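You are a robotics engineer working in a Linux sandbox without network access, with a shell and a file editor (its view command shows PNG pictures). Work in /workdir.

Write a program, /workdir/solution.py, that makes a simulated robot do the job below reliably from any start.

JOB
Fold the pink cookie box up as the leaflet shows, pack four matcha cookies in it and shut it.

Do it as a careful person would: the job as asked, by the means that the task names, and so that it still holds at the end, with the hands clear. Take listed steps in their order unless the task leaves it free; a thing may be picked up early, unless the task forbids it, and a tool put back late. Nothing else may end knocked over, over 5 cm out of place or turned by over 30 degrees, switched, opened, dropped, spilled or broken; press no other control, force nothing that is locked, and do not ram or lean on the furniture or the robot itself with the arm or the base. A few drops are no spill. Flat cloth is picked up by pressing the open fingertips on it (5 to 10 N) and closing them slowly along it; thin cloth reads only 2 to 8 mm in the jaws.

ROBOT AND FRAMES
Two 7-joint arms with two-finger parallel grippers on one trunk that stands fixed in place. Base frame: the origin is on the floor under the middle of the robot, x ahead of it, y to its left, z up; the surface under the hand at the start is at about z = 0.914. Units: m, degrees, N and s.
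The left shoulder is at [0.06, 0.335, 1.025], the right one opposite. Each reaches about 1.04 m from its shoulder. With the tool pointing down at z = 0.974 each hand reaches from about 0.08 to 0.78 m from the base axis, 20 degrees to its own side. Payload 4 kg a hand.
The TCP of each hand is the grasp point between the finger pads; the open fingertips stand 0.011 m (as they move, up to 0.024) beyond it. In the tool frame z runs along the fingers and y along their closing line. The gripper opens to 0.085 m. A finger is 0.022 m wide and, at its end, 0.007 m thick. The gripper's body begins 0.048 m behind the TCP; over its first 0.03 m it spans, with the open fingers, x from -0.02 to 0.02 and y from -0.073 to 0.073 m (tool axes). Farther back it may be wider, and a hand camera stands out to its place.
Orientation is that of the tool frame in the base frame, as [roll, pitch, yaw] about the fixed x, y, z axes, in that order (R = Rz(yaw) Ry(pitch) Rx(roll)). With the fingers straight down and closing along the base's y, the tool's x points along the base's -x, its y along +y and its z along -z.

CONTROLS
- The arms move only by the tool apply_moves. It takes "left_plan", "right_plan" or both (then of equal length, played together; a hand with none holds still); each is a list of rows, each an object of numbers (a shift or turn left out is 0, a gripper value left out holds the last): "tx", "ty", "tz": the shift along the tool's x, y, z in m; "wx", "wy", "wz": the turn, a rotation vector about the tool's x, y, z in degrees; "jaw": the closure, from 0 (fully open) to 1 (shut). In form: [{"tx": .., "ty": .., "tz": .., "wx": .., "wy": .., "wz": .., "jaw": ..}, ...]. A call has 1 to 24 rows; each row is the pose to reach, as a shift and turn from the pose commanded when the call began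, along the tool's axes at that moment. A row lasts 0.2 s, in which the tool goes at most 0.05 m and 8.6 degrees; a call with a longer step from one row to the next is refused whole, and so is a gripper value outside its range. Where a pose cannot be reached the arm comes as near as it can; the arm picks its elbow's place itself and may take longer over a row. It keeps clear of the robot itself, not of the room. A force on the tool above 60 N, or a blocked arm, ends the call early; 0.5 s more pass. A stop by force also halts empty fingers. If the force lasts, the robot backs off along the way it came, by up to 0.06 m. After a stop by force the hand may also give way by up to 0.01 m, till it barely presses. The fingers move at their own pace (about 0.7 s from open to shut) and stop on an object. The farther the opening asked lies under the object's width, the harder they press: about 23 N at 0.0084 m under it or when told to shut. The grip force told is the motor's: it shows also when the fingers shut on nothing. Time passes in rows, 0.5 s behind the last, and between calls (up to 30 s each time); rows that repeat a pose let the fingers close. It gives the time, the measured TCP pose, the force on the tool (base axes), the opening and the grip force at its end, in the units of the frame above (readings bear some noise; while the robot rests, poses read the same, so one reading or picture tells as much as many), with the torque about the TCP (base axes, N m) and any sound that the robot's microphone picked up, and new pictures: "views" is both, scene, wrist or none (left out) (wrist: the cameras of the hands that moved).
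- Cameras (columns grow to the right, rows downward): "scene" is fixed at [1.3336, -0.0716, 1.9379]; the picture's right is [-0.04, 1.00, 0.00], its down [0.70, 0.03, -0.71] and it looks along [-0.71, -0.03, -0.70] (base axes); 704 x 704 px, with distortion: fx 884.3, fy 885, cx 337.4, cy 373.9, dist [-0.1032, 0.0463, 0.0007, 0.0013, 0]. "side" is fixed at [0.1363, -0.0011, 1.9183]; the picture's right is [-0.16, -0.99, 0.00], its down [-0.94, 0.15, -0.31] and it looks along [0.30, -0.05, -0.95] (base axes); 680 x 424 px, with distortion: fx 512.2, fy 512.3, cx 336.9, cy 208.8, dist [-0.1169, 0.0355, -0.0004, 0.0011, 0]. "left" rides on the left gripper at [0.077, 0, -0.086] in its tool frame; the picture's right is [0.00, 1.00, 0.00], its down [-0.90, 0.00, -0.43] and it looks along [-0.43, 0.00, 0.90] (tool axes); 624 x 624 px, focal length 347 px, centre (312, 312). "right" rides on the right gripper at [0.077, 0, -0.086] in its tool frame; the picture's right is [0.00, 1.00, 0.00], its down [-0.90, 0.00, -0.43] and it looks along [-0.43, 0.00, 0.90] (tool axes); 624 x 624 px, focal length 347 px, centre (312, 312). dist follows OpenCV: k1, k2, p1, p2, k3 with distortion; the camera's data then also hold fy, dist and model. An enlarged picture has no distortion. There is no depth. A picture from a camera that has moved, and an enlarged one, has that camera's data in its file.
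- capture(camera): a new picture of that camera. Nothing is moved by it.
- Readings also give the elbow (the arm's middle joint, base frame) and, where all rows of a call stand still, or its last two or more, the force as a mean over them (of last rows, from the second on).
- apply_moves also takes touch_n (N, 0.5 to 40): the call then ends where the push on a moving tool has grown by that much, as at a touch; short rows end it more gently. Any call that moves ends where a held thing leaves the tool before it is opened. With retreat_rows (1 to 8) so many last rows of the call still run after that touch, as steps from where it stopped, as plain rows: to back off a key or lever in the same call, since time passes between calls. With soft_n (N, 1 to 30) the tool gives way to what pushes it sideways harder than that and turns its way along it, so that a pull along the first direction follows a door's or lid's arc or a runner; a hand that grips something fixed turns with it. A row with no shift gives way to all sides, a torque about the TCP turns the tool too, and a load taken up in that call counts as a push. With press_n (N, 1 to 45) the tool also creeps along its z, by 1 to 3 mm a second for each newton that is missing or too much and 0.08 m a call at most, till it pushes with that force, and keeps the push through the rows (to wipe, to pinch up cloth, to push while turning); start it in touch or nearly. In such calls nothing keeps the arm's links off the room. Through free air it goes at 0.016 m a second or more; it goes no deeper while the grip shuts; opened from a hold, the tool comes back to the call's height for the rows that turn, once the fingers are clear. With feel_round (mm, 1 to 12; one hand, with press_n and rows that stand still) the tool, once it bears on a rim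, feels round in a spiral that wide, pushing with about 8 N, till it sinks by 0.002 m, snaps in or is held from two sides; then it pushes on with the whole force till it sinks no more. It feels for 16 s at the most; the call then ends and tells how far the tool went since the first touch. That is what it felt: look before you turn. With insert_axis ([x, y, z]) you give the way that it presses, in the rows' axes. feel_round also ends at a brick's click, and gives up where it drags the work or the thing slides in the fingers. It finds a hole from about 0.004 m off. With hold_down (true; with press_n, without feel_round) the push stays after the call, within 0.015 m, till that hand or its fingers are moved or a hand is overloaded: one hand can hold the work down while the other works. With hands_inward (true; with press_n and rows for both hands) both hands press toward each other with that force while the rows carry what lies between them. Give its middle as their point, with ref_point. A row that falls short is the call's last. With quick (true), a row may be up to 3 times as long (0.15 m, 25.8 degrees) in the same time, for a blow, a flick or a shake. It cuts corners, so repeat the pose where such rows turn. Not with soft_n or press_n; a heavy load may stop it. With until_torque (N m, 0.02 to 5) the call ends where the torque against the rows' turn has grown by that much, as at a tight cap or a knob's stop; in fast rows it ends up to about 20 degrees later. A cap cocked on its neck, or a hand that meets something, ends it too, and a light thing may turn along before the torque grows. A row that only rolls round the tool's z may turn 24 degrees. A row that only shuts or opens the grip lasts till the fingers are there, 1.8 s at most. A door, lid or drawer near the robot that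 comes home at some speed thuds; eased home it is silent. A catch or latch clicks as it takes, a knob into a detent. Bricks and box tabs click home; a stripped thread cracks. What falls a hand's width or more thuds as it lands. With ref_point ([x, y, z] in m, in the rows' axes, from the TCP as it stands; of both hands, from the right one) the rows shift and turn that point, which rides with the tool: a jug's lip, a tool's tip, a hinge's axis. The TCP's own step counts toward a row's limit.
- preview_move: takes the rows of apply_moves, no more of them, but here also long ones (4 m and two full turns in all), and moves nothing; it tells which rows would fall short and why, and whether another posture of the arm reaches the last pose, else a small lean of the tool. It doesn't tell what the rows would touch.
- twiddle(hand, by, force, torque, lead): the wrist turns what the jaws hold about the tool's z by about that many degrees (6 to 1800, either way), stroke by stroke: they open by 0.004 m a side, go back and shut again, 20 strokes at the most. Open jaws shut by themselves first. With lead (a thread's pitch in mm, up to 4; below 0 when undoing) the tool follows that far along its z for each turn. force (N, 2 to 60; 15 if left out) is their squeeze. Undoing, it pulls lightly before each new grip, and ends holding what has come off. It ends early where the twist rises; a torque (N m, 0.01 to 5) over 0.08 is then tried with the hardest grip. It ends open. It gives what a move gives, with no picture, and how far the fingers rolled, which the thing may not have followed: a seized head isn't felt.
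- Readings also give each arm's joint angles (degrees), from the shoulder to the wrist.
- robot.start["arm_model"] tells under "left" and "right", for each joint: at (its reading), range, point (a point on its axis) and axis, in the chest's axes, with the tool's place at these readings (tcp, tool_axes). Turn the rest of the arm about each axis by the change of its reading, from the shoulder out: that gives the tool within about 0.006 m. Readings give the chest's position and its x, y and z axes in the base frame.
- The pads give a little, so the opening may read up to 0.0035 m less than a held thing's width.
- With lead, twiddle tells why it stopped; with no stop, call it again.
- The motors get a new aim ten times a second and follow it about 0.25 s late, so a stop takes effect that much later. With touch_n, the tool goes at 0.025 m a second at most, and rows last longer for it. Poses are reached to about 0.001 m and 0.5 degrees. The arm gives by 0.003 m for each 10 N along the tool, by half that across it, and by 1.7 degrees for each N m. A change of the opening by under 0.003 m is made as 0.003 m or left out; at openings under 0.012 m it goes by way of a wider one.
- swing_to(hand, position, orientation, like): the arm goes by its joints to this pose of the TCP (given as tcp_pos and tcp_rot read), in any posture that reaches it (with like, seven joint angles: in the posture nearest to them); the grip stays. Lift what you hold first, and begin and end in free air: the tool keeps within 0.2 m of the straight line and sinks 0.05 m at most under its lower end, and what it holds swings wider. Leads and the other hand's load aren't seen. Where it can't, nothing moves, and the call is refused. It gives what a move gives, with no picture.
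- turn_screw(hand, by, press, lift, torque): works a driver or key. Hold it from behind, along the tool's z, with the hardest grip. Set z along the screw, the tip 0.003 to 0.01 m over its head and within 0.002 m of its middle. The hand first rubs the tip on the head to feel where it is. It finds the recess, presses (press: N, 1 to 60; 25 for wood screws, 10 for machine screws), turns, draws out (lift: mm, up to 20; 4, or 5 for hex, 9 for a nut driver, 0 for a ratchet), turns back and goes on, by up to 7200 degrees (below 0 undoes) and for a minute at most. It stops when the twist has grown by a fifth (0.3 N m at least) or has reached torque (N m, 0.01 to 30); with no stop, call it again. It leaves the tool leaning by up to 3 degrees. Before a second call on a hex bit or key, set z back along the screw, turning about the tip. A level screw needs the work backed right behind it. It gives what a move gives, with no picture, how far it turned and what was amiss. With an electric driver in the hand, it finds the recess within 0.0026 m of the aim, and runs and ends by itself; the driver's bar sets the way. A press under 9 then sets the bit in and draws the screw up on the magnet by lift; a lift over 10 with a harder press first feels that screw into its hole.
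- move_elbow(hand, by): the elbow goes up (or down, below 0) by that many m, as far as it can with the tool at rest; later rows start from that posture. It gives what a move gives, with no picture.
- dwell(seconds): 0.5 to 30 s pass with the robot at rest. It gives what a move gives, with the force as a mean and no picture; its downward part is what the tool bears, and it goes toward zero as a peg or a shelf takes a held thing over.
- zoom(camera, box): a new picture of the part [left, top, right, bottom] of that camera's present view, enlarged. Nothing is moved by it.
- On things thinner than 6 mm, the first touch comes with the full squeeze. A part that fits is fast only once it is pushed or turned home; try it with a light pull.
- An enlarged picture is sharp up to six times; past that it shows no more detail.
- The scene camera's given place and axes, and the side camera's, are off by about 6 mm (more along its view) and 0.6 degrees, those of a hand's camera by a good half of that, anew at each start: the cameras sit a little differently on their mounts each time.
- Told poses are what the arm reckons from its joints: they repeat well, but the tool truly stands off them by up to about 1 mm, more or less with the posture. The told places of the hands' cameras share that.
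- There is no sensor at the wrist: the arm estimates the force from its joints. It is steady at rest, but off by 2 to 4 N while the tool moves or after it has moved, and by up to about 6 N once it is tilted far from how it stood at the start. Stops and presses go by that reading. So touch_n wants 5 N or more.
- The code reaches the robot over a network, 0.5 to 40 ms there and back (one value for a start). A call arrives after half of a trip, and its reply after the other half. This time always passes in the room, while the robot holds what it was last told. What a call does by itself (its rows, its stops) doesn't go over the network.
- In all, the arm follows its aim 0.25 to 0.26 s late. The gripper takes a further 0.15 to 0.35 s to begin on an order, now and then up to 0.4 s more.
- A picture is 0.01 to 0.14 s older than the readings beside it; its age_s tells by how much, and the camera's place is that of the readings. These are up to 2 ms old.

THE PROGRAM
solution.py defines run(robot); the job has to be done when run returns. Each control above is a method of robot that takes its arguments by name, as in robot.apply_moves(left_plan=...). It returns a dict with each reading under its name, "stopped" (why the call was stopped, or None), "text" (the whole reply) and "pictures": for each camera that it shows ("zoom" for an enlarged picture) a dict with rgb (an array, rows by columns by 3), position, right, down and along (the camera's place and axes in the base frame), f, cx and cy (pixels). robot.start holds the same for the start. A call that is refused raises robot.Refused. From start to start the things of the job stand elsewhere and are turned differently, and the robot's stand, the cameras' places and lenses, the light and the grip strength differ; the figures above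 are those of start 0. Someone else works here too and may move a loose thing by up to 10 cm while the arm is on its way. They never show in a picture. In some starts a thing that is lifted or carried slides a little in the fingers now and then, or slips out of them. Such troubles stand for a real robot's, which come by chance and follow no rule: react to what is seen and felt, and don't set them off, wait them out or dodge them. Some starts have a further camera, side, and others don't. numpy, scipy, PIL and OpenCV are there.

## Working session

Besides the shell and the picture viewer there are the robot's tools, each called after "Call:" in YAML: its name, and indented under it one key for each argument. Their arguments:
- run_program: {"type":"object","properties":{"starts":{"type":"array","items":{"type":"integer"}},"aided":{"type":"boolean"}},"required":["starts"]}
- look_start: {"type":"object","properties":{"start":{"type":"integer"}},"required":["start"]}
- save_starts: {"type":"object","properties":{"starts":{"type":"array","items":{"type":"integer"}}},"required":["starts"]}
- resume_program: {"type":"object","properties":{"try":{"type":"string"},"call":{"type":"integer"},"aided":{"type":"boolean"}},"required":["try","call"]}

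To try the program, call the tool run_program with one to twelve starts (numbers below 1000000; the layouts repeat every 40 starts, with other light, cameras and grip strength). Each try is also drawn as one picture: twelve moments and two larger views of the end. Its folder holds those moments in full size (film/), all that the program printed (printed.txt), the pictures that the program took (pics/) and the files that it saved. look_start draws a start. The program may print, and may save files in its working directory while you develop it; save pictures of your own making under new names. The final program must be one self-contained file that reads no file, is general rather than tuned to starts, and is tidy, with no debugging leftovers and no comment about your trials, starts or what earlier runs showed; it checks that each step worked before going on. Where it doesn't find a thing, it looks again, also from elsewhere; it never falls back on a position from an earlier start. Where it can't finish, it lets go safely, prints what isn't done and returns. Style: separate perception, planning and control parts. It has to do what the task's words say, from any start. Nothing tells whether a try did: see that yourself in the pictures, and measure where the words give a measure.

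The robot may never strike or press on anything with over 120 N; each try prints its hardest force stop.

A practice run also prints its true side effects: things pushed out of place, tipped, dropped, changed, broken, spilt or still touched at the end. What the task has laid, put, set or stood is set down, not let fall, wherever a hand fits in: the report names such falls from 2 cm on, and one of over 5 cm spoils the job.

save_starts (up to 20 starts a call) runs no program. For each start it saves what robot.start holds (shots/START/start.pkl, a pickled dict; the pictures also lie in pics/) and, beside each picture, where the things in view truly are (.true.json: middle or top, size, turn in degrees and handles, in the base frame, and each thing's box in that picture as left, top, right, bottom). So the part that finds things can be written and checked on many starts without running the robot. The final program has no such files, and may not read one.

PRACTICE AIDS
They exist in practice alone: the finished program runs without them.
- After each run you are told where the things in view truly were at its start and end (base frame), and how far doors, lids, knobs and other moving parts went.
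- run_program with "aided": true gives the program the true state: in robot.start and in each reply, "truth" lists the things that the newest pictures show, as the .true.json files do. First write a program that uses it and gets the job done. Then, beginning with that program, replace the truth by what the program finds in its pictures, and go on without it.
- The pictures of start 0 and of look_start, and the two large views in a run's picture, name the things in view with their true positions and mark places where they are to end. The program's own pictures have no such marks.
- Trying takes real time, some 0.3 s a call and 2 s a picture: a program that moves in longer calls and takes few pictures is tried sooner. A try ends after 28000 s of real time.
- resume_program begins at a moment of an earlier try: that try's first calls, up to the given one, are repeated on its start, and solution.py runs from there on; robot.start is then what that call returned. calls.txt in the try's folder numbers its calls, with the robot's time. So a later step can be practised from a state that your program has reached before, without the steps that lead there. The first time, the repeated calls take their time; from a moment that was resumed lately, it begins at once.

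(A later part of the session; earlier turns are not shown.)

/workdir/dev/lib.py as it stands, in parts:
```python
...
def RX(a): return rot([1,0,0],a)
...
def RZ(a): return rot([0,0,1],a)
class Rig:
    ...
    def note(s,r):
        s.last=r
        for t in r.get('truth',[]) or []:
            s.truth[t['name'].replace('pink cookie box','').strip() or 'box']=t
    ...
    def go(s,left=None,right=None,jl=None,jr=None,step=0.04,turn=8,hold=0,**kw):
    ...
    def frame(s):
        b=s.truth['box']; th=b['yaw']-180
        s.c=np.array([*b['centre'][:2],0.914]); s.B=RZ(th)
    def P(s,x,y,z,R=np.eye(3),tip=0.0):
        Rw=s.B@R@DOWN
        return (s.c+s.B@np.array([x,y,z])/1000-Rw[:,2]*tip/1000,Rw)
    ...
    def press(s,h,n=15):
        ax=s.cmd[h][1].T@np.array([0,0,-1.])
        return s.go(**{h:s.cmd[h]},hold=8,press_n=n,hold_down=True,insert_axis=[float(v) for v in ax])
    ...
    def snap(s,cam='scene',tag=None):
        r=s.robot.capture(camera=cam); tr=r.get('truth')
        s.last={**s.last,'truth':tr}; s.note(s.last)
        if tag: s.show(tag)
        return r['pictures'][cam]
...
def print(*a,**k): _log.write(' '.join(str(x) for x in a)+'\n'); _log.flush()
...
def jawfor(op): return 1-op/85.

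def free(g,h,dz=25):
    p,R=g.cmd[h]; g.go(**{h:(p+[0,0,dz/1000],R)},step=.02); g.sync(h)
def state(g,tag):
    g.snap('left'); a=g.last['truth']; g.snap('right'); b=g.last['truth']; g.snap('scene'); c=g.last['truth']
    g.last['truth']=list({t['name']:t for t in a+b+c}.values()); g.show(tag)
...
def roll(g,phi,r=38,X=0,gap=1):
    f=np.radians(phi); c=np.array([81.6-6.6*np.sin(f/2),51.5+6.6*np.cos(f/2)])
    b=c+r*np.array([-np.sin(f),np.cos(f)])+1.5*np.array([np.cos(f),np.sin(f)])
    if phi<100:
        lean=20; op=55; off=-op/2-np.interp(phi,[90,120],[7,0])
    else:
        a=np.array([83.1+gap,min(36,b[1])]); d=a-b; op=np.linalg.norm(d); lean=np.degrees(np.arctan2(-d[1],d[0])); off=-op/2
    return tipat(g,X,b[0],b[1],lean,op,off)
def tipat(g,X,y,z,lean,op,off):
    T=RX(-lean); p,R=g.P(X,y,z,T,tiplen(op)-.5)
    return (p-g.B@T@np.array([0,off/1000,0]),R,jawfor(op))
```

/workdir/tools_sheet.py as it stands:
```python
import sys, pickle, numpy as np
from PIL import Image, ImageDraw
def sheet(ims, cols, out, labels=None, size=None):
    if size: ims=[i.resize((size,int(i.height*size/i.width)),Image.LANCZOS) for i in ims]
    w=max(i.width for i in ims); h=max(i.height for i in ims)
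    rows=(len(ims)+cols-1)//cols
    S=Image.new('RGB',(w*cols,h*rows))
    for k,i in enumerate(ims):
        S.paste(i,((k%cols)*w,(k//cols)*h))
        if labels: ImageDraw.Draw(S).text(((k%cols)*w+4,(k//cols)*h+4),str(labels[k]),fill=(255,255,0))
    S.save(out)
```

```bash
cd /workdir && cat solution.py
```

```text
import numpy as np, json, time
from scipy.spatial.transform import Rotation as Rot, Slerp
np.set_printoptions(precision=4,suppress=True,linewidth=200)
def unit(v): v=np.asarray(v,float); return v/np.linalg.norm(v)
def rot(axis,deg): return Rot.from_rotvec(unit(axis)*np.radians(deg)).as_matrix()
DOWN=np.diag([-1.,1.,-1.])
def RX(a): return rot([1,0,0],a)
def RY(a): return rot([0,1,0],a)
def RZ(a): return rot([0,0,1],a)
class Rig:
    def __init__(s,robot):
        s.robot=robot; s.lost=set(); s.shown=('left','right'); s.last=robot.start; s.cmd={}; s.truth={}
        for h in ('left','right'): s.sync(h)
        s.note(robot.start)
    def note(s,r):
        s.last=r
        for t in r.get('truth',[]) or []:
            s.truth[t['name'].replace('pink cookie box','').strip() or 'box']=t
    def meas(s,h): return np.array(s.last[h+'_tcp_pos']),Rot.from_euler('xyz',s.last[h+'_tcp_rot'],degrees=True).as_matrix()
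    def sync(s,h): s.cmd[h]=s.meas(h)
    def line(s,a,b,n):
        rv=Rot.from_matrix(a[1].T@b[1]).as_rotvec()
        return [(a[0]+(b[0]-a[0])*k/n,a[1]@Rot.from_rotvec(rv*k/n).as_matrix()) for k in range(1,n+1)]
    def need(s,a,b,step,turn):
        return max(1,int(np.ceil(max(np.linalg.norm(a[0]-b[0])/step,np.degrees(Rot.from_matrix(a[1].T@b[1]).magnitude())/turn)-1e-6)))
    def go(s,left=None,right=None,jl=None,jr=None,step=0.04,turn=8,hold=0,**kw):
        way={h:(w if isinstance(w,list) else [w]) for h,w in (('left',left),('right',right)) if w is not None}
        jaw={'left':jl,'right':jr}
        for h in jaw:
            if jaw[h] is not None and h not in way: way[h]=[s.cmd[h]]
        m=max(len(w) for w in way.values())
        for h in way: way[h]=[s.cmd[h]]+way[h]+[way[h][-1]]*(m-len(way[h]))
        rows={h:[] for h in way}
        for i in range(m):
            n=max(s.need(w[i],w[i+1],step,turn) for w in way.values())
            for h,w in way.items(): rows[h]+=[q+tuple(w[i+1][2:]) for q in s.line(w[i],w[i+1],n)]
        for h in rows: rows[h]+=[rows[h][-1]]*hold
        N=len(next(iter(rows.values())))
        for k in range(0,N,24):
            args=dict(kw)
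            if k+24<N: args.pop('views',None)
            for h in rows:
                p0,R0=s.cmd[h]; out=[]
                for p,R,*J in rows[h][k:k+24]:
                    t=R0.T@(p-p0); w=np.degrees(Rot.from_matrix(R0.T@R).as_rotvec())
                    d=dict(zip(('tx','ty','tz','wx','wy','wz'),map(float,[*t,*w])))
                    if jaw[h] is not None: d['jaw']=float(jaw[h])
                    if J: d['jaw']=float(np.clip(J[0],0,1))
                    out.append(d)
                args[h+'_plan']=out
            r=s.robot.apply_moves(**args); s.note(r)
            for h in rows: s.cmd[h]=rows[h][min(k+24,N)-1][:2]
            if r['stopped'] or 'press_n' in kw or 'soft_n' in kw:
                if r['stopped']: print('STOP',r['stopped'][:70])
                for h in rows: s.sync(h); s.lost.add(h)
                if r['stopped']: break
            for h in rows:
                e=np.linalg.norm(s.meas(h)[0]-s.cmd[h][0]); a=np.degrees(Rot.from_matrix(s.meas(h)[1].T@s.cmd[h][1]).magnitude())
                if e>0.012 or a>5:
                    print('OFF',h,round(e*1000,1),round(a,1),[l for l in r['text'].split('\n') if not l.startswith(('left_','right_','chest','time'))]); s.sync(h)
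        return r
    def frame(s):
        b=s.truth['box']; th=b['yaw']-180
        s.c=np.array([*b['centre'][:2],0.914]); s.B=RZ(th)
    def P(s,x,y,z,R=np.eye(3),tip=0.0):
        Rw=s.B@R@DOWN
        return (s.c+s.B@np.array([x,y,z])/1000-Rw[:,2]*tip/1000,Rw)
    def local(s,h,tip=0.0):
        p,R=s.meas(h); return s.B.T@(p+R[:,2]*tip/1000-s.c)*1000
    def press(s,h,n=15):
        ax=s.cmd[h][1].T@np.array([0,0,-1.])
        return s.go(**{h:s.cmd[h]},hold=8,press_n=n,hold_down=True,insert_axis=[float(v) for v in ax])
    def show(s,tag=''):
        r=s.last
        print(tag,'t=%.1f'%r['time_s'],*['%s %s F%s o%.1f'%(h[0].upper(),np.round(s.local(h,24),1),np.round(s.B.T@np.array(r[h+'_force']),1),r[h+'_opening']*1000) for h in s.shown])
        if r.get('truth'):
            out=[]
            for t in r['truth']:
                n=t['name'].replace('pink cookie box','').strip()
                if 'now' in t and abs(t['now'])>0.5: out.append('%s=%d'%(''.join(w[0] for w in n.split()) if ' ' in n else n,t['now']))
                elif n=='': out.append('box%s y%d t%d'%(np.round(s.B.T@(np.array(t['centre'])-s.c)*1000).astype(int),t['yaw'],t['tilt']))
            print('    ',' '.join(sorted(out)))
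    def snap(s,cam='scene',tag=None):
        r=s.robot.capture(camera=cam); tr=r.get('truth')
        s.last={**s.last,'truth':tr}; s.note(s.last)
        if tag: s.show(tag)
        return r['pictures'][cam]
_log=open('log.txt','w')
def print(*a,**k): _log.write(' '.join(str(x) for x in a)+'\n'); _log.flush()
def project(cam,P):
    d=np.asarray(P)-np.array(cam['position']); x=d@np.array(cam['right']); y=d@np.array(cam['down']); z=d@np.array(cam['along'])
    x=x/z;y=y/z
    if 'dist' in cam:
        k1,k2,p1,p2,k3=cam['dist'][:5]; r2=x*x+y*y; g=1+k1*r2+k2*r2*r2+k3*r2**3
        x,y=x*g+2*p1*x*y+p2*(r2+2*x*x), y*g+p1*(r2+2*y*y)+2*p2*x*y
    return np.stack([cam['f']*x+cam['cx'],cam.get('fy',cam['f'])*y+cam['cy']],-1)
def zoom(g,cam,xyz,half=60,tag=None):
    c=g.robot.start['pictures'][cam]; u,v=project(c,g.P(*xyz)[0]); H,W=c['rgb'].shape[:2]
    r=g.robot.zoom(camera=cam,box=[int(max(0,u-half)),int(max(0,v-half)),int(min(W,u+half)),int(min(H,v+half))])
    g.last={**g.last,'truth':r.get('truth')}; g.note(g.last)
    if tag: g.show(tag)
def tiplen(op):
    y=37-(85.4-op)/2
    return 11+np.sqrt(57.5**2-y*y)-44.0
def jawfor(op): return 1-op/85.

def free(g,h,dz=25):
    p,R=g.cmd[h]; g.go(**{h:(p+[0,0,dz/1000],R)},step=.02); g.sync(h)
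def state(g,tag):
    g.snap('left'); a=g.last['truth']; g.snap('right'); b=g.last['truth']; g.snap('scene'); c=g.last['truth']
    g.last['truth']=list({t['name']:t for t in a+b+c}.values()); g.show(tag)
def lift(g,h,hinge,out,L,R,half=11,force=13,upto=130,dwell=15,shift=None):
    hinge=np.array(hinge,float); out=np.array(out,float)
    def pt(d,z,sh=0): q=hinge+out*(d+half)+sh; return g.P(q[0],q[1],z,R,24)
    def push(): return (g.B.T@np.array(g.last[h+'_force']))[:2]@out
    def at(a,pre,ov):
        sh=0 if shift is None else np.array(shift)*np.clip((a-50)/50,0,1)
        a=np.radians(a)
        if a<np.pi/2: return pt(L*np.cos(a)-pre+1.5*np.sin(a),L*np.sin(a)-ov,sh)
        r=L-ov
        return pt(r*np.cos(a)+1.5*np.sin(a)-pre,1.5+r*np.sin(a)-1.5*np.cos(a),sh)
    g.go(**{h:pt(L+6,6)}); pre=force*0.4
    for k in range(4):
        g.go(**{h:[pt(L+5,6),pt(L+5,-.7)]},step=.004); f0=push()
        for i in range(3):
            g.go(**{h:at(0,pre,.7)},step=.003); f=push()-f0
            if f>force-1.5: break
            pre+=(force-f)*0.6
        g.show('pre %.1f'%pre)
        g.go(**{h:[at(a,pre*np.cos(np.radians(a))**2,.7) for a in range(4,38,4)]},step=.005); g.snap(h,'stroke')
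        if push()-f0>4: break
        g.go(**{h:pt(L+5,25)})
    g.go(**{h:[at(36,-16,.7),pt(L+5,1)]},step=.01)
    if upto:
        g.go(**{h:[at(a,np.interp(a,[15,30,60],[3,6,2]),11) for a in np.linspace(14,upto,18)]},step=.008)
        if dwell: g.note(g.robot.dwell(seconds=dwell))
        g.snap(h,'top')
        g.go(**{h:[at(a,0,8) for a in np.linspace(upto,60,6)]+[pt(L,60)]},step=.01)
def ear(g,h,sx,sy,side,upto,R,ztip=18,r=42,dwell=5):
    s=np.radians(side); up=np.array([sx*np.cos(s),0,np.sin(s)]); inw=np.array([-sx*np.sin(s),0,np.cos(s)]); al=np.array([0,sy,0.])
    H=np.array([sx*76.5,sy*78.3,1.5]); Rt=R@DOWN
    F=np.array([[x,y,-z] for x in(-11,11) for y in (-7,7) for z in range(0,38,2)])@Rt.T
    def at(a,gap=0):
        a=np.radians(a); u=al*np.cos(a)+inw*np.sin(a); n=-al*np.sin(a)+inw*np.cos(a)
        p=H+u*r; p=p+up*(ztip+max(0,u[2]*r*0.7)-p[2])/up[2]; nh=unit([n[0],n[1],0])
        Q=F+p-H; k=(Q@up<50); p=p-nh*((Q[k]@n).max()+1.5+gap)/(nh@n)
        return p
    p=at(0,8); g.go(**{h:[g.P(p[0],p[1],75,R,24),g.P(*p,R,24)]})
    g.go(**{h:[g.P(*at(a),R,24) for a in np.linspace(0,upto,20)]},step=.01)
    if dwell: g.note(g.robot.dwell(seconds=dwell))
    g.snap(h,'eartop')
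    p=at(80); g.go(**{h:[g.P(*at(a),R,24) for a in np.linspace(upto,80,6)]+[g.P(p[0],p[1],80,R,24)]},step=.02)
def chain(g,h,half=7,force=8,X=0):
    def at(a,pre,ov):
        t=np.radians(a); e=np.array([81.6,1.5])+sum(l*np.array([np.cos(k*t),np.sin(k*t)]) for l,k in ((50,1),(6.6,1.5),(47.3,2)))+1.5*np.array([np.sin(2*t),-np.cos(2*t)])
        return g.P(X,e[0]-pre+half,e[1]-ov,np.eye(3),24)
    def push(): return (g.B.T@np.array(g.last[h+'_force']))[1]
    g.go(**{h:[at(0,-8,-70),at(0,-8,-6)]}); pre=force*.5
    for k in range(4):
        g.go(**{h:[at(0,-6,-6),at(0,-6,.7)]},step=.004); f0=push()
        for i in range(3):
            g.go(**{h:at(0,pre,.7)},step=.003); f=push()-f0
            if f>force-1.5: break
            pre+=(force-f)*0.6
        g.show('pre %.1f'%pre)
        g.go(**{h:[at(a,pre,.7) for a in range(2,26,2)]},step=.006); g.snap(h,'stroke')
        if push()-f0>2.5: break
        g.go(**{h:at(10,-20,0)})
    g.go(**{h:[at(a,pre,np.interp(a,[25,50],[.7,14])) for a in range(26,52,4)]},step=.008); g.snap(h,'s50')
    def wall(a,r=40):
        t=np.radians(a); return tipat(g,X,81.6+r*np.cos(t)+1.5*np.sin(t),1.5+r*np.sin(t)-1.5*np.cos(t),25,0,-7)
    g.go(**{h:[tipat(g,X,120,45,25,0,-7)]+[wall(a) for a in range(55,96,5)]},step=.008); 
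    g.note(g.robot.dwell(seconds=15)); state(g,'up')
    g.go(**{h:[tipat(g,X,125,45,25,0,-7),tipat(g,X,160,80,20,0,-7)]},step=.02); state(g,'rel')
def roll(g,phi,r=38,X=0,gap=1):
    f=np.radians(phi); c=np.array([81.6-6.6*np.sin(f/2),51.5+6.6*np.cos(f/2)])
    b=c+r*np.array([-np.sin(f),np.cos(f)])+1.5*np.array([np.cos(f),np.sin(f)])
    if phi<100:
        lean=20; op=55; off=-op/2-np.interp(phi,[90,120],[7,0])
    else:
        a=np.array([83.1+gap,min(36,b[1])]); d=a-b; op=np.linalg.norm(d); lean=np.degrees(np.arctan2(-d[1],d[0])); off=-op/2
    return tipat(g,X,b[0],b[1],lean,op,off)
def tipat(g,X,y,z,lean,op,off):
    T=RX(-lean); p,R=g.P(X,y,z,T,tiplen(op)-.5)
    return (p-g.B@T@np.array([0,off/1000,0]),R,jawfor(op))
def run(robot):
    g=Rig(robot); g.frame(); g.shown=('left',); I=np.eye(3)
    chain(g,'left')
    g.go(left=tipat(g,0,135,88,20,55,-34.5),hold=3)
    g.go(left=[roll(g,f) for f in (0,15,30,45)],step=.008); state(g,'f45')
    for f in (70,90,110,130,150,165,180):
        g.go(left=roll(g,f),step=.004,hold=2); state(g,'f%d'%f); print(g.last['text'].split('chest axes')[1].split('\n')[1:])
```

```bash
cd /workdir && cat last.sh mk.sh ed.py sh.py; ls runs; ls shots/8 shots/8/pics
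```

```text
#!/bin/bash
d=$(ls -d runs/* | tail -1); echo $d; cat $d/log.txt | sed 's/ o0.0//g; s/ t0//' | tr -s ' ' | sed -z 's/\n box/ box/g'; tail -5 $d/printed.txt; date
#!/bin/bash
cat dev/lib.py - > solution.py
def replace_def(name,src,path='dev/lib.py'):
    import re
    s=open(path).read()
    m=re.search(r'^def %s\(.*?(?=^\S|\Z)'%name,s[0:],re.S|re.M) if False else None
    i=s.find('\ndef %s('%name)
    if i<0: s+=src
    else:
        m=re.search(r'\n\S',s[i+1:]); j=i+1+m.start()+1 if m else len(s)
        s=s[:i+1]+src+s[j:]
    open(path,'w').write(s)
def remake():
    t=open('solution.py').read(); open('solution.py','w').write(open('dev/lib.py').read()+t[t.index('def run(robot)'):])
import sys,glob,os
from tools_sheet import *
# sh.py cols size pattern-or-number ...
cols=int(sys.argv[1]); size=int(sys.argv[2]); d=os.environ.get('RUN') or sorted(glob.glob('runs/*'))[-1]
if not os.path.isdir(d): d=glob.glob('runs/%s_*'%d)[0]
fs=[]
for p in sys.argv[3:]: fs+=sorted(glob.glob(f'{d}/pics/*{p}*.png' if '/' not in p else f'{d}/{p}*.png'))
fs=[f for f in fs if not os.path.basename(f).startswith('000')] or fs
def br(im):
    a=np.asarray(im.convert('RGB')).astype(float); return Image.fromarray((255*(a/255)**0.7).astype(np.uint8))
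sheet([br(Image.open(f)) for f in fs],cols,'v/a.png',[os.path.basename(f) for f in fs],size)
002_start0
003_start1
004_start8
005_start8
006_start8
007_start8
008_start8
009_start8
010_start8
011_start8
012_start8
013_start8
014_start8
015_start8
shots/8:
pics
start.pkl

shots/8/pics:
000_left.json
000_left.png
000_left.true.json
000_right.json
000_right.png
000_right.true.json
000_scene.json
000_scene.png
000_scene.true.json
000_side.json
000_side.png
000_side.true.json
```

Call:
resume_program:
  try: "015_start8"
  call: 83
  aided: true

```text
start 8: the program ran to its end; ended at 243 s after 66 calls; force stops 0; side effects: cookie box is still touched; picture: runs/016_start8/film.png
truly, at the start (base frame, m): pink cookie box middle [0.527, -0.097, 0.915], turned -173.0 degrees; matcha cookie middle [0.478, 0.173, 0.923], turned 11.0 degrees; pink cookie box inside top [0.527, -0.099, 0.917], turned -173.0 degrees; matcha cookie middle [0.656, 0.108, 0.923], turned 101.0 degrees; matcha cookie middle [0.575, 0.214, 0.923], turned 64.0 degrees; matcha cookie middle [0.464, 0.263, 0.923], turned -75.0 degrees; pink cookie box right side middle [0.426, -0.109, 0.915], turned to -0.0 degrees (shut 90.0, open 0.0); pink cookie box right back ear middle [0.438, -0.215, 0.915], turned to 0.0 degrees (shut 90.0, open 0.0); pink cookie box right front ear middle [0.414, -0.002, 0.915], turned to -0.0 degrees (shut 90.0, open 0.0); pink cookie box back wall middle [0.539, -0.203, 0.915], turned to -0.0 degrees (shut 90.0, open 0.0); pink cookie box front wall middle [0.515, 0.009, 0.915], turned to -0.0 degrees (shut 90.0, open 0.0); pink cookie box wall top middle [0.512, 0.037, 0.915], turned to -0.0 degrees (shut 90.0, open 0.0); pink cookie box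 left side middle [0.628, -0.086, 0.915], turned to -0.0 degrees (shut 90.0, open 0.0); pink cookie box inner wall middle [0.508, 0.065, 0.915], turned to 0.0 degrees (shut 90.0, open 0.0); pink cookie box left back ear middle [0.64, -0.191, 0.915], turned to 0.0 degrees (shut 90.0, open 0.0); pink cookie box right lid wing middle [0.461, -0.318, 0.915], turned to 0.0 degrees (shut 90.0, open 0.0)
truly, at the end (base frame, m): pink cookie box middle [0.531, -0.099, 0.915], turned -173.0 degrees; matcha cookie middle [0.478, 0.173, 0.923], turned 11.0 degrees; pink cookie box inside top [0.531, -0.101, 0.917], turned -173.0 degrees; matcha cookie middle [0.656, 0.108, 0.923], turned 101.0 degrees; matcha cookie middle [0.575, 0.214, 0.923], turned 64.0 degrees; matcha cookie middle [0.464, 0.263, 0.923], turned -75.0 degrees; pink cookie box front wall middle [0.519, 0.007, 0.916], turned to 0.9 degrees (shut 90.0, open 0.0); pink cookie box right front ear middle [0.467, -0.025, 0.947], turned to 85.4 degrees (shut 90.0, open 0.0); pink cookie box left front ear middle [0.577, -0.013, 0.948], turned to 85.0 degrees (shut 90.0, open 0.0); pink cookie box right back ear middle [0.484, -0.182, 0.947], turned to 92.4 degrees (shut 90.0, open 0.0); pink cookie box back wall middle [0.543, -0.205, 0.916], turned to 0.4 degrees (shut 90.0, open 0.0); pink cookie box left back ear middle [0.596, -0.169, 0.947], turned to 92.3 degrees (shut 90.0, open 0.0); pink cookie box wall top middle [0.515, 0.035, 0.916], turned to -1.0 degrees (shut 90.0, open 0.0); pink cookie box inner wall middle [0.512, 0.063, 0.916], turned to -1.0 degrees (shut 90.0, open 0.0); pink cookie box right side middle [0.449, -0.109, 0.94], turned to 75.2 degrees (shut 90.0, open 0.0); pink cookie box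 left side middle [0.614, -0.09, 0.94], turned to 74.0 degrees (shut 90.0, open 0.0)
truly, parts that move: pink cookie box right side turns from 90 (shut) to 0 (open) degrees: -0 at the start, -0 to 77 on the way, 75.2 at the end; pink cookie box right back ear turns from 90 (shut) to 0 (open) degrees: 0 at the start, 0 to 92.6 on the way, 92.4 at the end; pink cookie box right front ear turns from 90 (shut) to 0 (open) degrees: -0 at the start, -0 to 147.7 on the way, 85.4 at the end; pink cookie box back wall turns from 90 (shut) to 0 (open) degrees: -0 at the start, -0 to 0.4 on the way, 0.4 at the end; pink cookie box front wall turns from 90 (shut) to 0 (open) degrees: -0 at the start, -0 to 1.1 on the way, 0.9 at the end; pink cookie box wall top turns from 90 (shut) to 0 (open) degrees: -0 at the start, -1 to -0 on the way, -1 at the end; pink cookie box left side turns from 90 (shut) to 0 (open) degrees: -0 at the start, -0 to 78.1 on the way, 74 at the end; pink cookie box inner wall turns from 90 (shut) to 0 (open) degrees: 0 at the start, -1 to 0 on the way, -1 at the end
```

```bash
cd /workdir && ./last.sh | head -60; python3 sh.py 4 400 left scene
```

```text
runs/016_start8
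pre 5.3 t=176.2 L [ -0.3 192.3 0.1] F[-0.3 7.9 1.7] box[0 0 1] y-173 lbe=92 lfe=85 ls=74 rbe=92 rfe=85 rs=75
stroke t=179.1 L [ -0.4 167. 59.1] F[ 0.6 -0.2 -1.4] box[0 0 1] y-173 fw=0 iw=0 lbe=92 lfe=85 ls=74 rbe=92 rfe=85 rs=75 wt=0
pre 5.3 t=183.4 L [ -0.2 192.5 -0.1] F[0.1 8.2 2. ] box[0 1 1] y-173 fw=0 iw=0 lbe=92 lfe=85 ls=74 rbe=92 rfe=85 rs=75 wt=0
stroke t=186.4 L [ -0.7 167.2 58.9] F[ 1.3 -1.2 -1.5] box[0 0 1] y-173 fw=1 iw=0 lbe=92 lfe=85 ls=74 rbe=92 rfe=85 rs=75 wt=0
pre 5.3 t=190.7 L [ -0.1 192.3 -0.2] F[-0.7 7.7 1.4] box[0 1 1] y-173 fw=1 iw=0 lbe=92 lfe=85 ls=74 rbe=92 rfe=85 rs=75 wt=0
stroke t=193.6 L [ -0.3 167.3 59.3] F[ 1.6 0.6 -1.2] box[0 1 1] y-173 fw=0 iw=0 lbe=92 lfe=85 ls=74 rbe=92 rfe=85 rs=75 wt=0
pre 5.3 t=198.0 L [ -0.5 192.4 0.1] F[-2.4 7.4 2.5] box[0 1 1] y-173 fw=0 iw=0 lbe=92 lfe=85 ls=74 rbe=92 rfe=85 rs=75 wt=0
stroke t=200.9 L [ -1. 167.7 58.8] F[ 1. -0. -1.] box[0 1 1] y-173 fw=1 iw=-1 lbe=92 lfe=85 ls=74 rbe=92 rfe=85 rs=75 wt=-1
s50 t=206.4 L [ -0.5 110.2 79.1] F[ 0.9 -0.6 -1.4] box[1 1 1] y-173 fw=1 iw=-1 lbe=92 lfe=85 ls=74 rbe=92 rfe=85 rs=75 wt=-1
up t=225.8 L [ 0.1 86.6 37.8] F[ 0.7 -1.2 0.2] box[1 1 1] y-173 fw=1 iw=-1 lbe=92 lfe=85 ls=74 rbe=92 rfe=85 rs=75 wt=-1
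rel t=227.6 L [ 0.7 166.7 78.1] F[ 1.4 -0.4 -0.9] box[1 1 1] y-173 fw=1 iw=-1 lbe=92 lfe=85 ls=74 rbe=92 rfe=85 rs=75 wt=-1
f45 t=232.1 L [-0.1 84. 69. ] F[ 1.2 -0.1 0.5] o55.1 box[1 1 1] y-173 fw=1 iw=-1 lbe=92 lfe=85 ls=74 rbe=92 rfe=85 rs=75 wt=-1
f70 t=234.1 L [-0.2 74.4 55.2] F[ 1.2 -0.2 0.2] o55.1 box[1 1 1] y-173 fw=1 iw=-1 lbe=92 lfe=85 ls=74 rbe=92 rfe=85 rs=75 wt=-1
[]
f90 t=235.8 L [ 0. 70.6 41.8] F[ 0.6 -0.2 -0.1] o55.1 box[1 1 1] y-173 fw=1 iw=-1 lbe=92 lfe=85 ls=74 rbe=92 rfe=85 rs=75 wt=-1
[]
f110 t=237.6 L [-0.3 62.2 37.4] F[ 1.3 -0.1 -0.8] o45.2 box[1 1 1] y-173 fw=1 iw=-1 lbe=92 lfe=85 ls=74 rbe=92 rfe=85 rs=75 wt=-1
[]
f130 t=238.9 L [-0. 65.3 29.3] F[ 1.3 -0.1 -2.3] o39.1 box[1 1 1] y-173 fw=1 iw=-1 lbe=92 lfe=85 ls=74 rbe=92 rfe=85 rs=75 wt=-1
[]
f150 t=240.5 L [-0.3 69.7 20.4] F[ 0.5 0.2 -1.4] o29.2 box[1 1 1] y-173 fw=0 iw=-1 lbe=92 lfe=85 ls=74 rbe=92 rfe=85 rs=75 wt=-1
[]
f165 t=241.8 L [-0.2 74.7 16.2] F[ 1.1 0.5 -1.3] o20.1 box[1 1 1] y-173 fw=0 iw=-1 lbe=92 lfe=85 ls=74 rbe=92 rfe=85 rs=75 wt=-1
[]
f180 t=243.2 L [ 0.1 79.4 13.9] F[ 1.3 0.9 -1.8] o11.2 box[1 1 1] y-173 fw=0 iw=-1 lbe=92 lfe=85 ls=74 rbe=92 rfe=85 rs=75 wt=-1
[]
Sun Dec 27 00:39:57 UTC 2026
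```

```bash
cd /workdir && cat >> dev/lib.py <<'EOF'
def about(g,pose,pt,Rl):
    """pose turned about box-frame point pt (mm) by box-frame rotation Rl"""
    c=g.c+g.B@np.array(pt)/1000; W=g.B@Rl@g.B.T
    return (c+W@(pose[0]-c),W@pose[1])
def reframe(g):
    g.snap('scene'); g.frame()
EOF
./mk.sh <<'EOF'
def run(robot):
    g=Rig(robot); g.frame(); g.shown=('left',); I=np.eye(3)
    free(g,'right',30); g.go(right=g.P(0,-60,120,RX(20),24)); g.go(right=g.P(0,-260,230,RX(20),24))
    R=RZ(90)
    g.go(left=g.P(-82,20,80,R,24),jl=jawfor(40))
    g.go(left=g.P(-82,20,14,R,24)); g.go(left=g.P(-77,20,14,R,24),jl=1,hold=5); state(g,'pinch')
    p0=g.cmd['left']
    def tl(a): p,Rr=about(g,p0,(0,81.6,1.5),RX(-a)); return (p-[0,0,0.001*min(1,a/10)],Rr)
    for a0,a1 in ((0,20),(20,45),(45,70)):
        g.go(left=[tl(a) for a in np.linspace(a0,a1,6)[1:]],step=.012); state(g,'t%d'%a1)
    g.go(left=[tl(a) for a in np.linspace(70,0,15)[1:]],step=.012); state(g,'back')
    g.go(jl=jawfor(40),hold=4); g.go(left=g.P(-82,20,90,R,24)); state(g,'rel')
    g.go(left=g.P(0,200,130,RX(-25),24),jl=1); reframe(g)
    g.go(right=g.P(0,-60,120,RX(20),24));g.go(right=g.P(0,-40,8,RX(20),24)); g.go(right=g.P(0,-40,4,RX(20),24)); g.press('right',30); reframe(g); state(g,'held')
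EOF
```

```text
(no output)
```

Call:
resume_program:
  try: "015_start8"
  call: 83
  aided: true

```text
start 8: the program ran to its end; ended at 204 s after 40 calls; force stops 0; side effects: cookie box is still touched; picture: runs/017_start8/film.png
truly, at the start (base frame, m): pink cookie box middle [0.527, -0.097, 0.915], turned -173.0 degrees; matcha cookie middle [0.478, 0.173, 0.923], turned 11.0 degrees; pink cookie box inside top [0.527, -0.099, 0.917], turned -173.0 degrees; matcha cookie middle [0.656, 0.108, 0.923], turned 101.0 degrees; matcha cookie middle [0.575, 0.214, 0.923], turned 64.0 degrees; matcha cookie middle [0.464, 0.263, 0.923], turned -75.0 degrees; pink cookie box right side middle [0.426, -0.109, 0.915], turned to -0.0 degrees (shut 90.0, open 0.0); pink cookie box right back ear middle [0.438, -0.215, 0.915], turned to 0.0 degrees (shut 90.0, open 0.0); pink cookie box right front ear middle [0.414, -0.002, 0.915], turned to -0.0 degrees (shut 90.0, open 0.0); pink cookie box back wall middle [0.539, -0.203, 0.915], turned to -0.0 degrees (shut 90.0, open 0.0); pink cookie box front wall middle [0.515, 0.009, 0.915], turned to -0.0 degrees (shut 90.0, open 0.0); pink cookie box wall top middle [0.512, 0.037, 0.915], turned to -0.0 degrees (shut 90.0, open 0.0); pink cookie box left side middle [0.628, -0.086, 0.915], turned to -0.0 degrees (shut 90.0, open 0.0); pink cookie box inner wall middle [0.508, 0.065, 0.915], turned to 0.0 degrees (shut 90.0, open 0.0); pink cookie box left back ear middle [0.64, -0.191, 0.915], turned to 0.0 degrees (shut 90.0, open 0.0); pink cookie box right lid wing middle [0.461, -0.318, 0.915], turned to 0.0 degrees (shut 90.0, open 0.0)
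truly, at the end (base frame, m): pink cookie box middle [0.53, -0.098, 0.915], turned -173.0 degrees; matcha cookie middle [0.478, 0.173, 0.923], turned 11.0 degrees; pink cookie box inside top [0.53, -0.1, 0.917], turned -173.0 degrees; matcha cookie middle [0.656, 0.108, 0.923], turned 101.0 degrees; matcha cookie middle [0.575, 0.214, 0.923], turned 64.0 degrees; matcha cookie middle [0.464, 0.263, 0.923], turned -75.0 degrees; pink cookie box right back ear middle [0.487, -0.182, 0.945], turned to 92.4 degrees (shut 90.0, open 0.0); pink cookie box back wall middle [0.544, -0.204, 0.915], turned to 0.2 degrees (shut 90.0, open 0.0); pink cookie box left back ear middle [0.596, -0.167, 0.947], turned to 92.2 degrees (shut 90.0, open 0.0); pink cookie box right side middle [0.45, -0.109, 0.94], turned to 79.8 degrees (shut 90.0, open 0.0); pink cookie box left side middle [0.613, -0.088, 0.94], turned to 74.0 degrees (shut 90.0, open 0.0); pink cookie box inner wall middle [0.51, 0.053, 0.956], turned to 0.2 degrees (shut 90.0, open 0.0); pink cookie box right front ear middle [0.468, -0.025, 0.945], turned to 85.1 degrees (shut 90.0, open 0.0); pink cookie box left front ear middle [0.575, -0.011, 0.948], turned to 84.0 degrees (shut 90.0, open 0.0); pink cookie box wall top middle [0.514, 0.029, 0.942], turned to 1.2 degrees (shut 90.0, open 0.0); pink cookie box front wall middle [0.517, 0.004, 0.928], turned to 29.5 degrees (shut 90.0, open 0.0)
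truly, parts that move: pink cookie box right side turns from 90 (shut) to 0 (open) degrees: -0 at the start, -0 to 90.1 on the way, 79.8 at the end; pink cookie box right back ear turns from 90 (shut) to 0 (open) degrees: 0 at the start, 0 to 92.5 on the way, 92.4 at the end; pink cookie box right front ear turns from 90 (shut) to 0 (open) degrees: -0 at the start, -0 to 88 on the way, 85.1 at the end; pink cookie box back wall turns from 90 (shut) to 0 (open) degrees: -0 at the start, -2.2 to 1.1 on the way, 0.2 at the end; pink cookie box front wall turns from 90 (shut) to 0 (open) degrees: -0 at the start, -0 to 68 on the way, 29.5 at the end; pink cookie box wall top turns from 90 (shut) to 0 (open) degrees: -0 at the start, -0 to 1.4 on the way, 1.2 at the end; pink cookie box left side turns from 90 (shut) to 0 (open) degrees: -0 at the start, -0 to 74 on the way, 74 at the end; pink cookie box inner wall turns from 90 (shut) to 0 (open) degrees: 0 at the start, 0 to 0.2 on the way, 0.2 at the end
```

```bash
cd /workdir && ./last.sh | head -60; python3 sh.py 4 400 scene; tail -2 runs/017*/calls.txt
```

```text
runs/017_start8
OFF right 16.7 0.6 ["right joints allow a turn about the tool's z of: [360.0, -60.0]"]
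pinch t=182.4 L [-77.3 20.7 14.4] F[0.7 1.1 0.4] o2.7 box[-1 1 2] y-173 lbe=92 lfe=85 ls=74 rbe=92 rfe=85 rs=89
t20 t=183.9 L [-77.5 28.9 34.2] F[ 0.6 -0.5 1.6] o2.7 box[-1 6 29] y-173 t19 bw=-2 fw=18 lfe=84 ls=74 rbe=92 rfe=85 rs=90 wt=0
t45 t=185.6 L [-76.7 47.9 53.6] F[2. 0.1 2.4] o2.7 box[ 0 24 58] y-173 t43 bw=-2 fw=42 lfe=84 lid=-1 rbe=92 rfe=86 rs=89 wt=0
t70 t=187.2 L [-77.2 72.5 63.6] F[ 1.1 -1.2 3.5] o3.1 box[-1 52 77] y-174 t68 bw=-2 fw=68 lbe=92 lfe=84 ls=74 rbe=92 rfe=88 rs=89 wt=1
back t=190.5 L [-76.2 20.3 16.6] F[0.9 0.9 1.3] o2.7 box[0 2 3] y-173 t1 bw=1 fw=29 lbe=92 lfe=84 ls=74 rbe=92 rfe=85 rs=89 wt=1
rel t=193.4 L [-82.4 20. 90.8] F[ 1.6 0.6 -1.9] o40.1 box[0 2 1] y-173 fw=29 lbe=92 lfe=84 ls=74 rbe=92 rfe=85 rs=79 wt=1
held t=203.8 L [ -1.3 197.6 130.8] F[ 1.3 -1.2 -0.2] box[0 0 1] y-173 fw=29 lbe=92 lfe=84 ls=74 rbe=92 rfe=85 rs=79 wt=1
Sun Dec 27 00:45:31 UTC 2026
122 203.8 s capture
123 203.8 s capture
```

View /workdir/v/a.png

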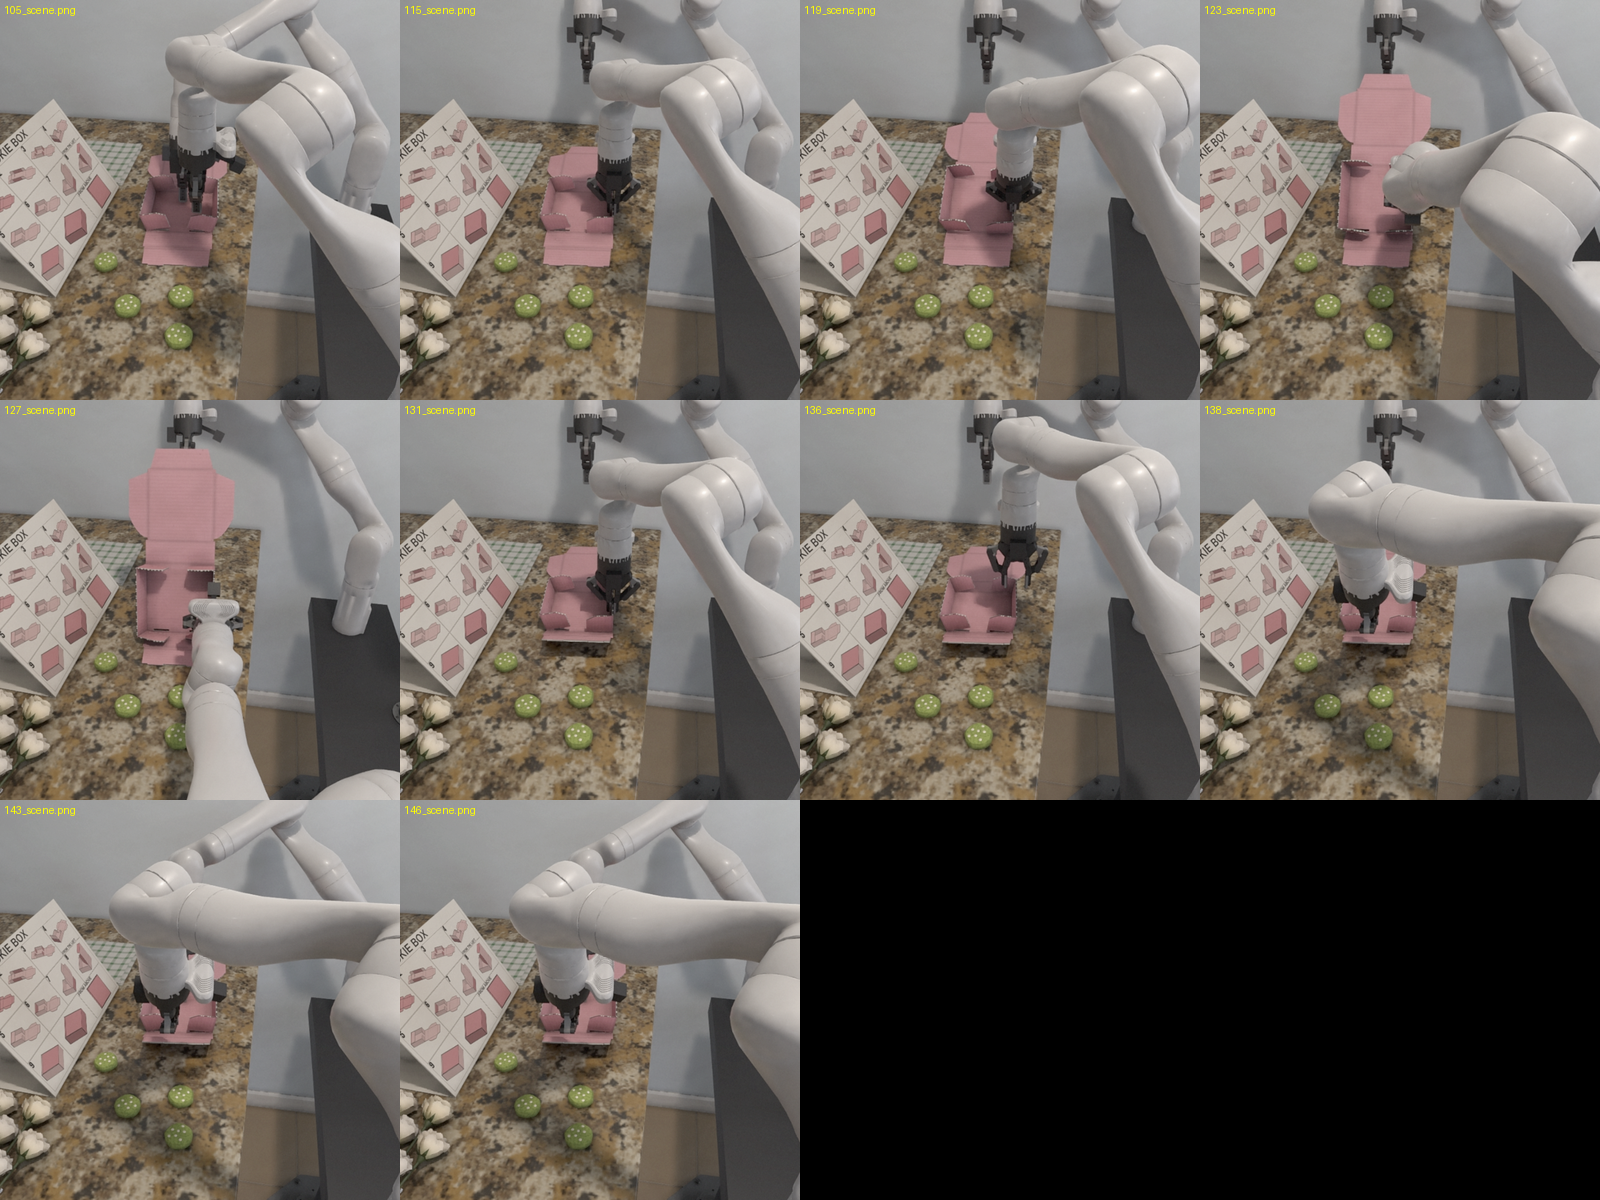

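```bash
cd /workdir && ./mk.sh <<'EOF'
def run(robot):
    g=Rig(robot); g.frame(); g.shown=('left',); I=np.eye(3); X=0
    def wall(a,r=40,lean=35):
        t=np.radians(a); return tipat(g,X,81.6+r*np.cos(t)+1.5*np.sin(t),1.5+r*np.sin(t)-1.5*np.cos(t),lean,0,-7)
    g.go(left=tipat(g,X,205,60,35,0,-7)); g.go(left=tipat(g,X,175,25,35,0,-7)); state(g,'pre')
    g.go(left=[tipat(g,X,140,25,35,0,-7)],step=.01); state(g,'mid')
    g.go(left=[wall(a) for a in range(45,96,5)],step=.008); 
    g.note(g.robot.dwell(seconds=15)); state(g,'up')
    g.go(left=[tipat(g,X,125,45,25,0,-7),tipat(g,X,160,80,20,0,-7)],step=.02); state(g,'rel')
    g.go(left=tipat(g,0,160,80,20,55,-34.5),hold=3)
    g.go(left=tipat(g,0,135,88,20,55,-34.5),hold=3)
    g.go(left=[roll(g,f) for f in (0,15,30,45)],step=.008); state(g,'f45')
    for f in (70,90,110,130,150,165,180):
        g.go(left=roll(g,f),step=.004,hold=2); print(g.last['text'].split('chest axes')[1].split('\n')[1:]); state(g,'f%d'%f); 
EOF
```

```text
(no output)
```

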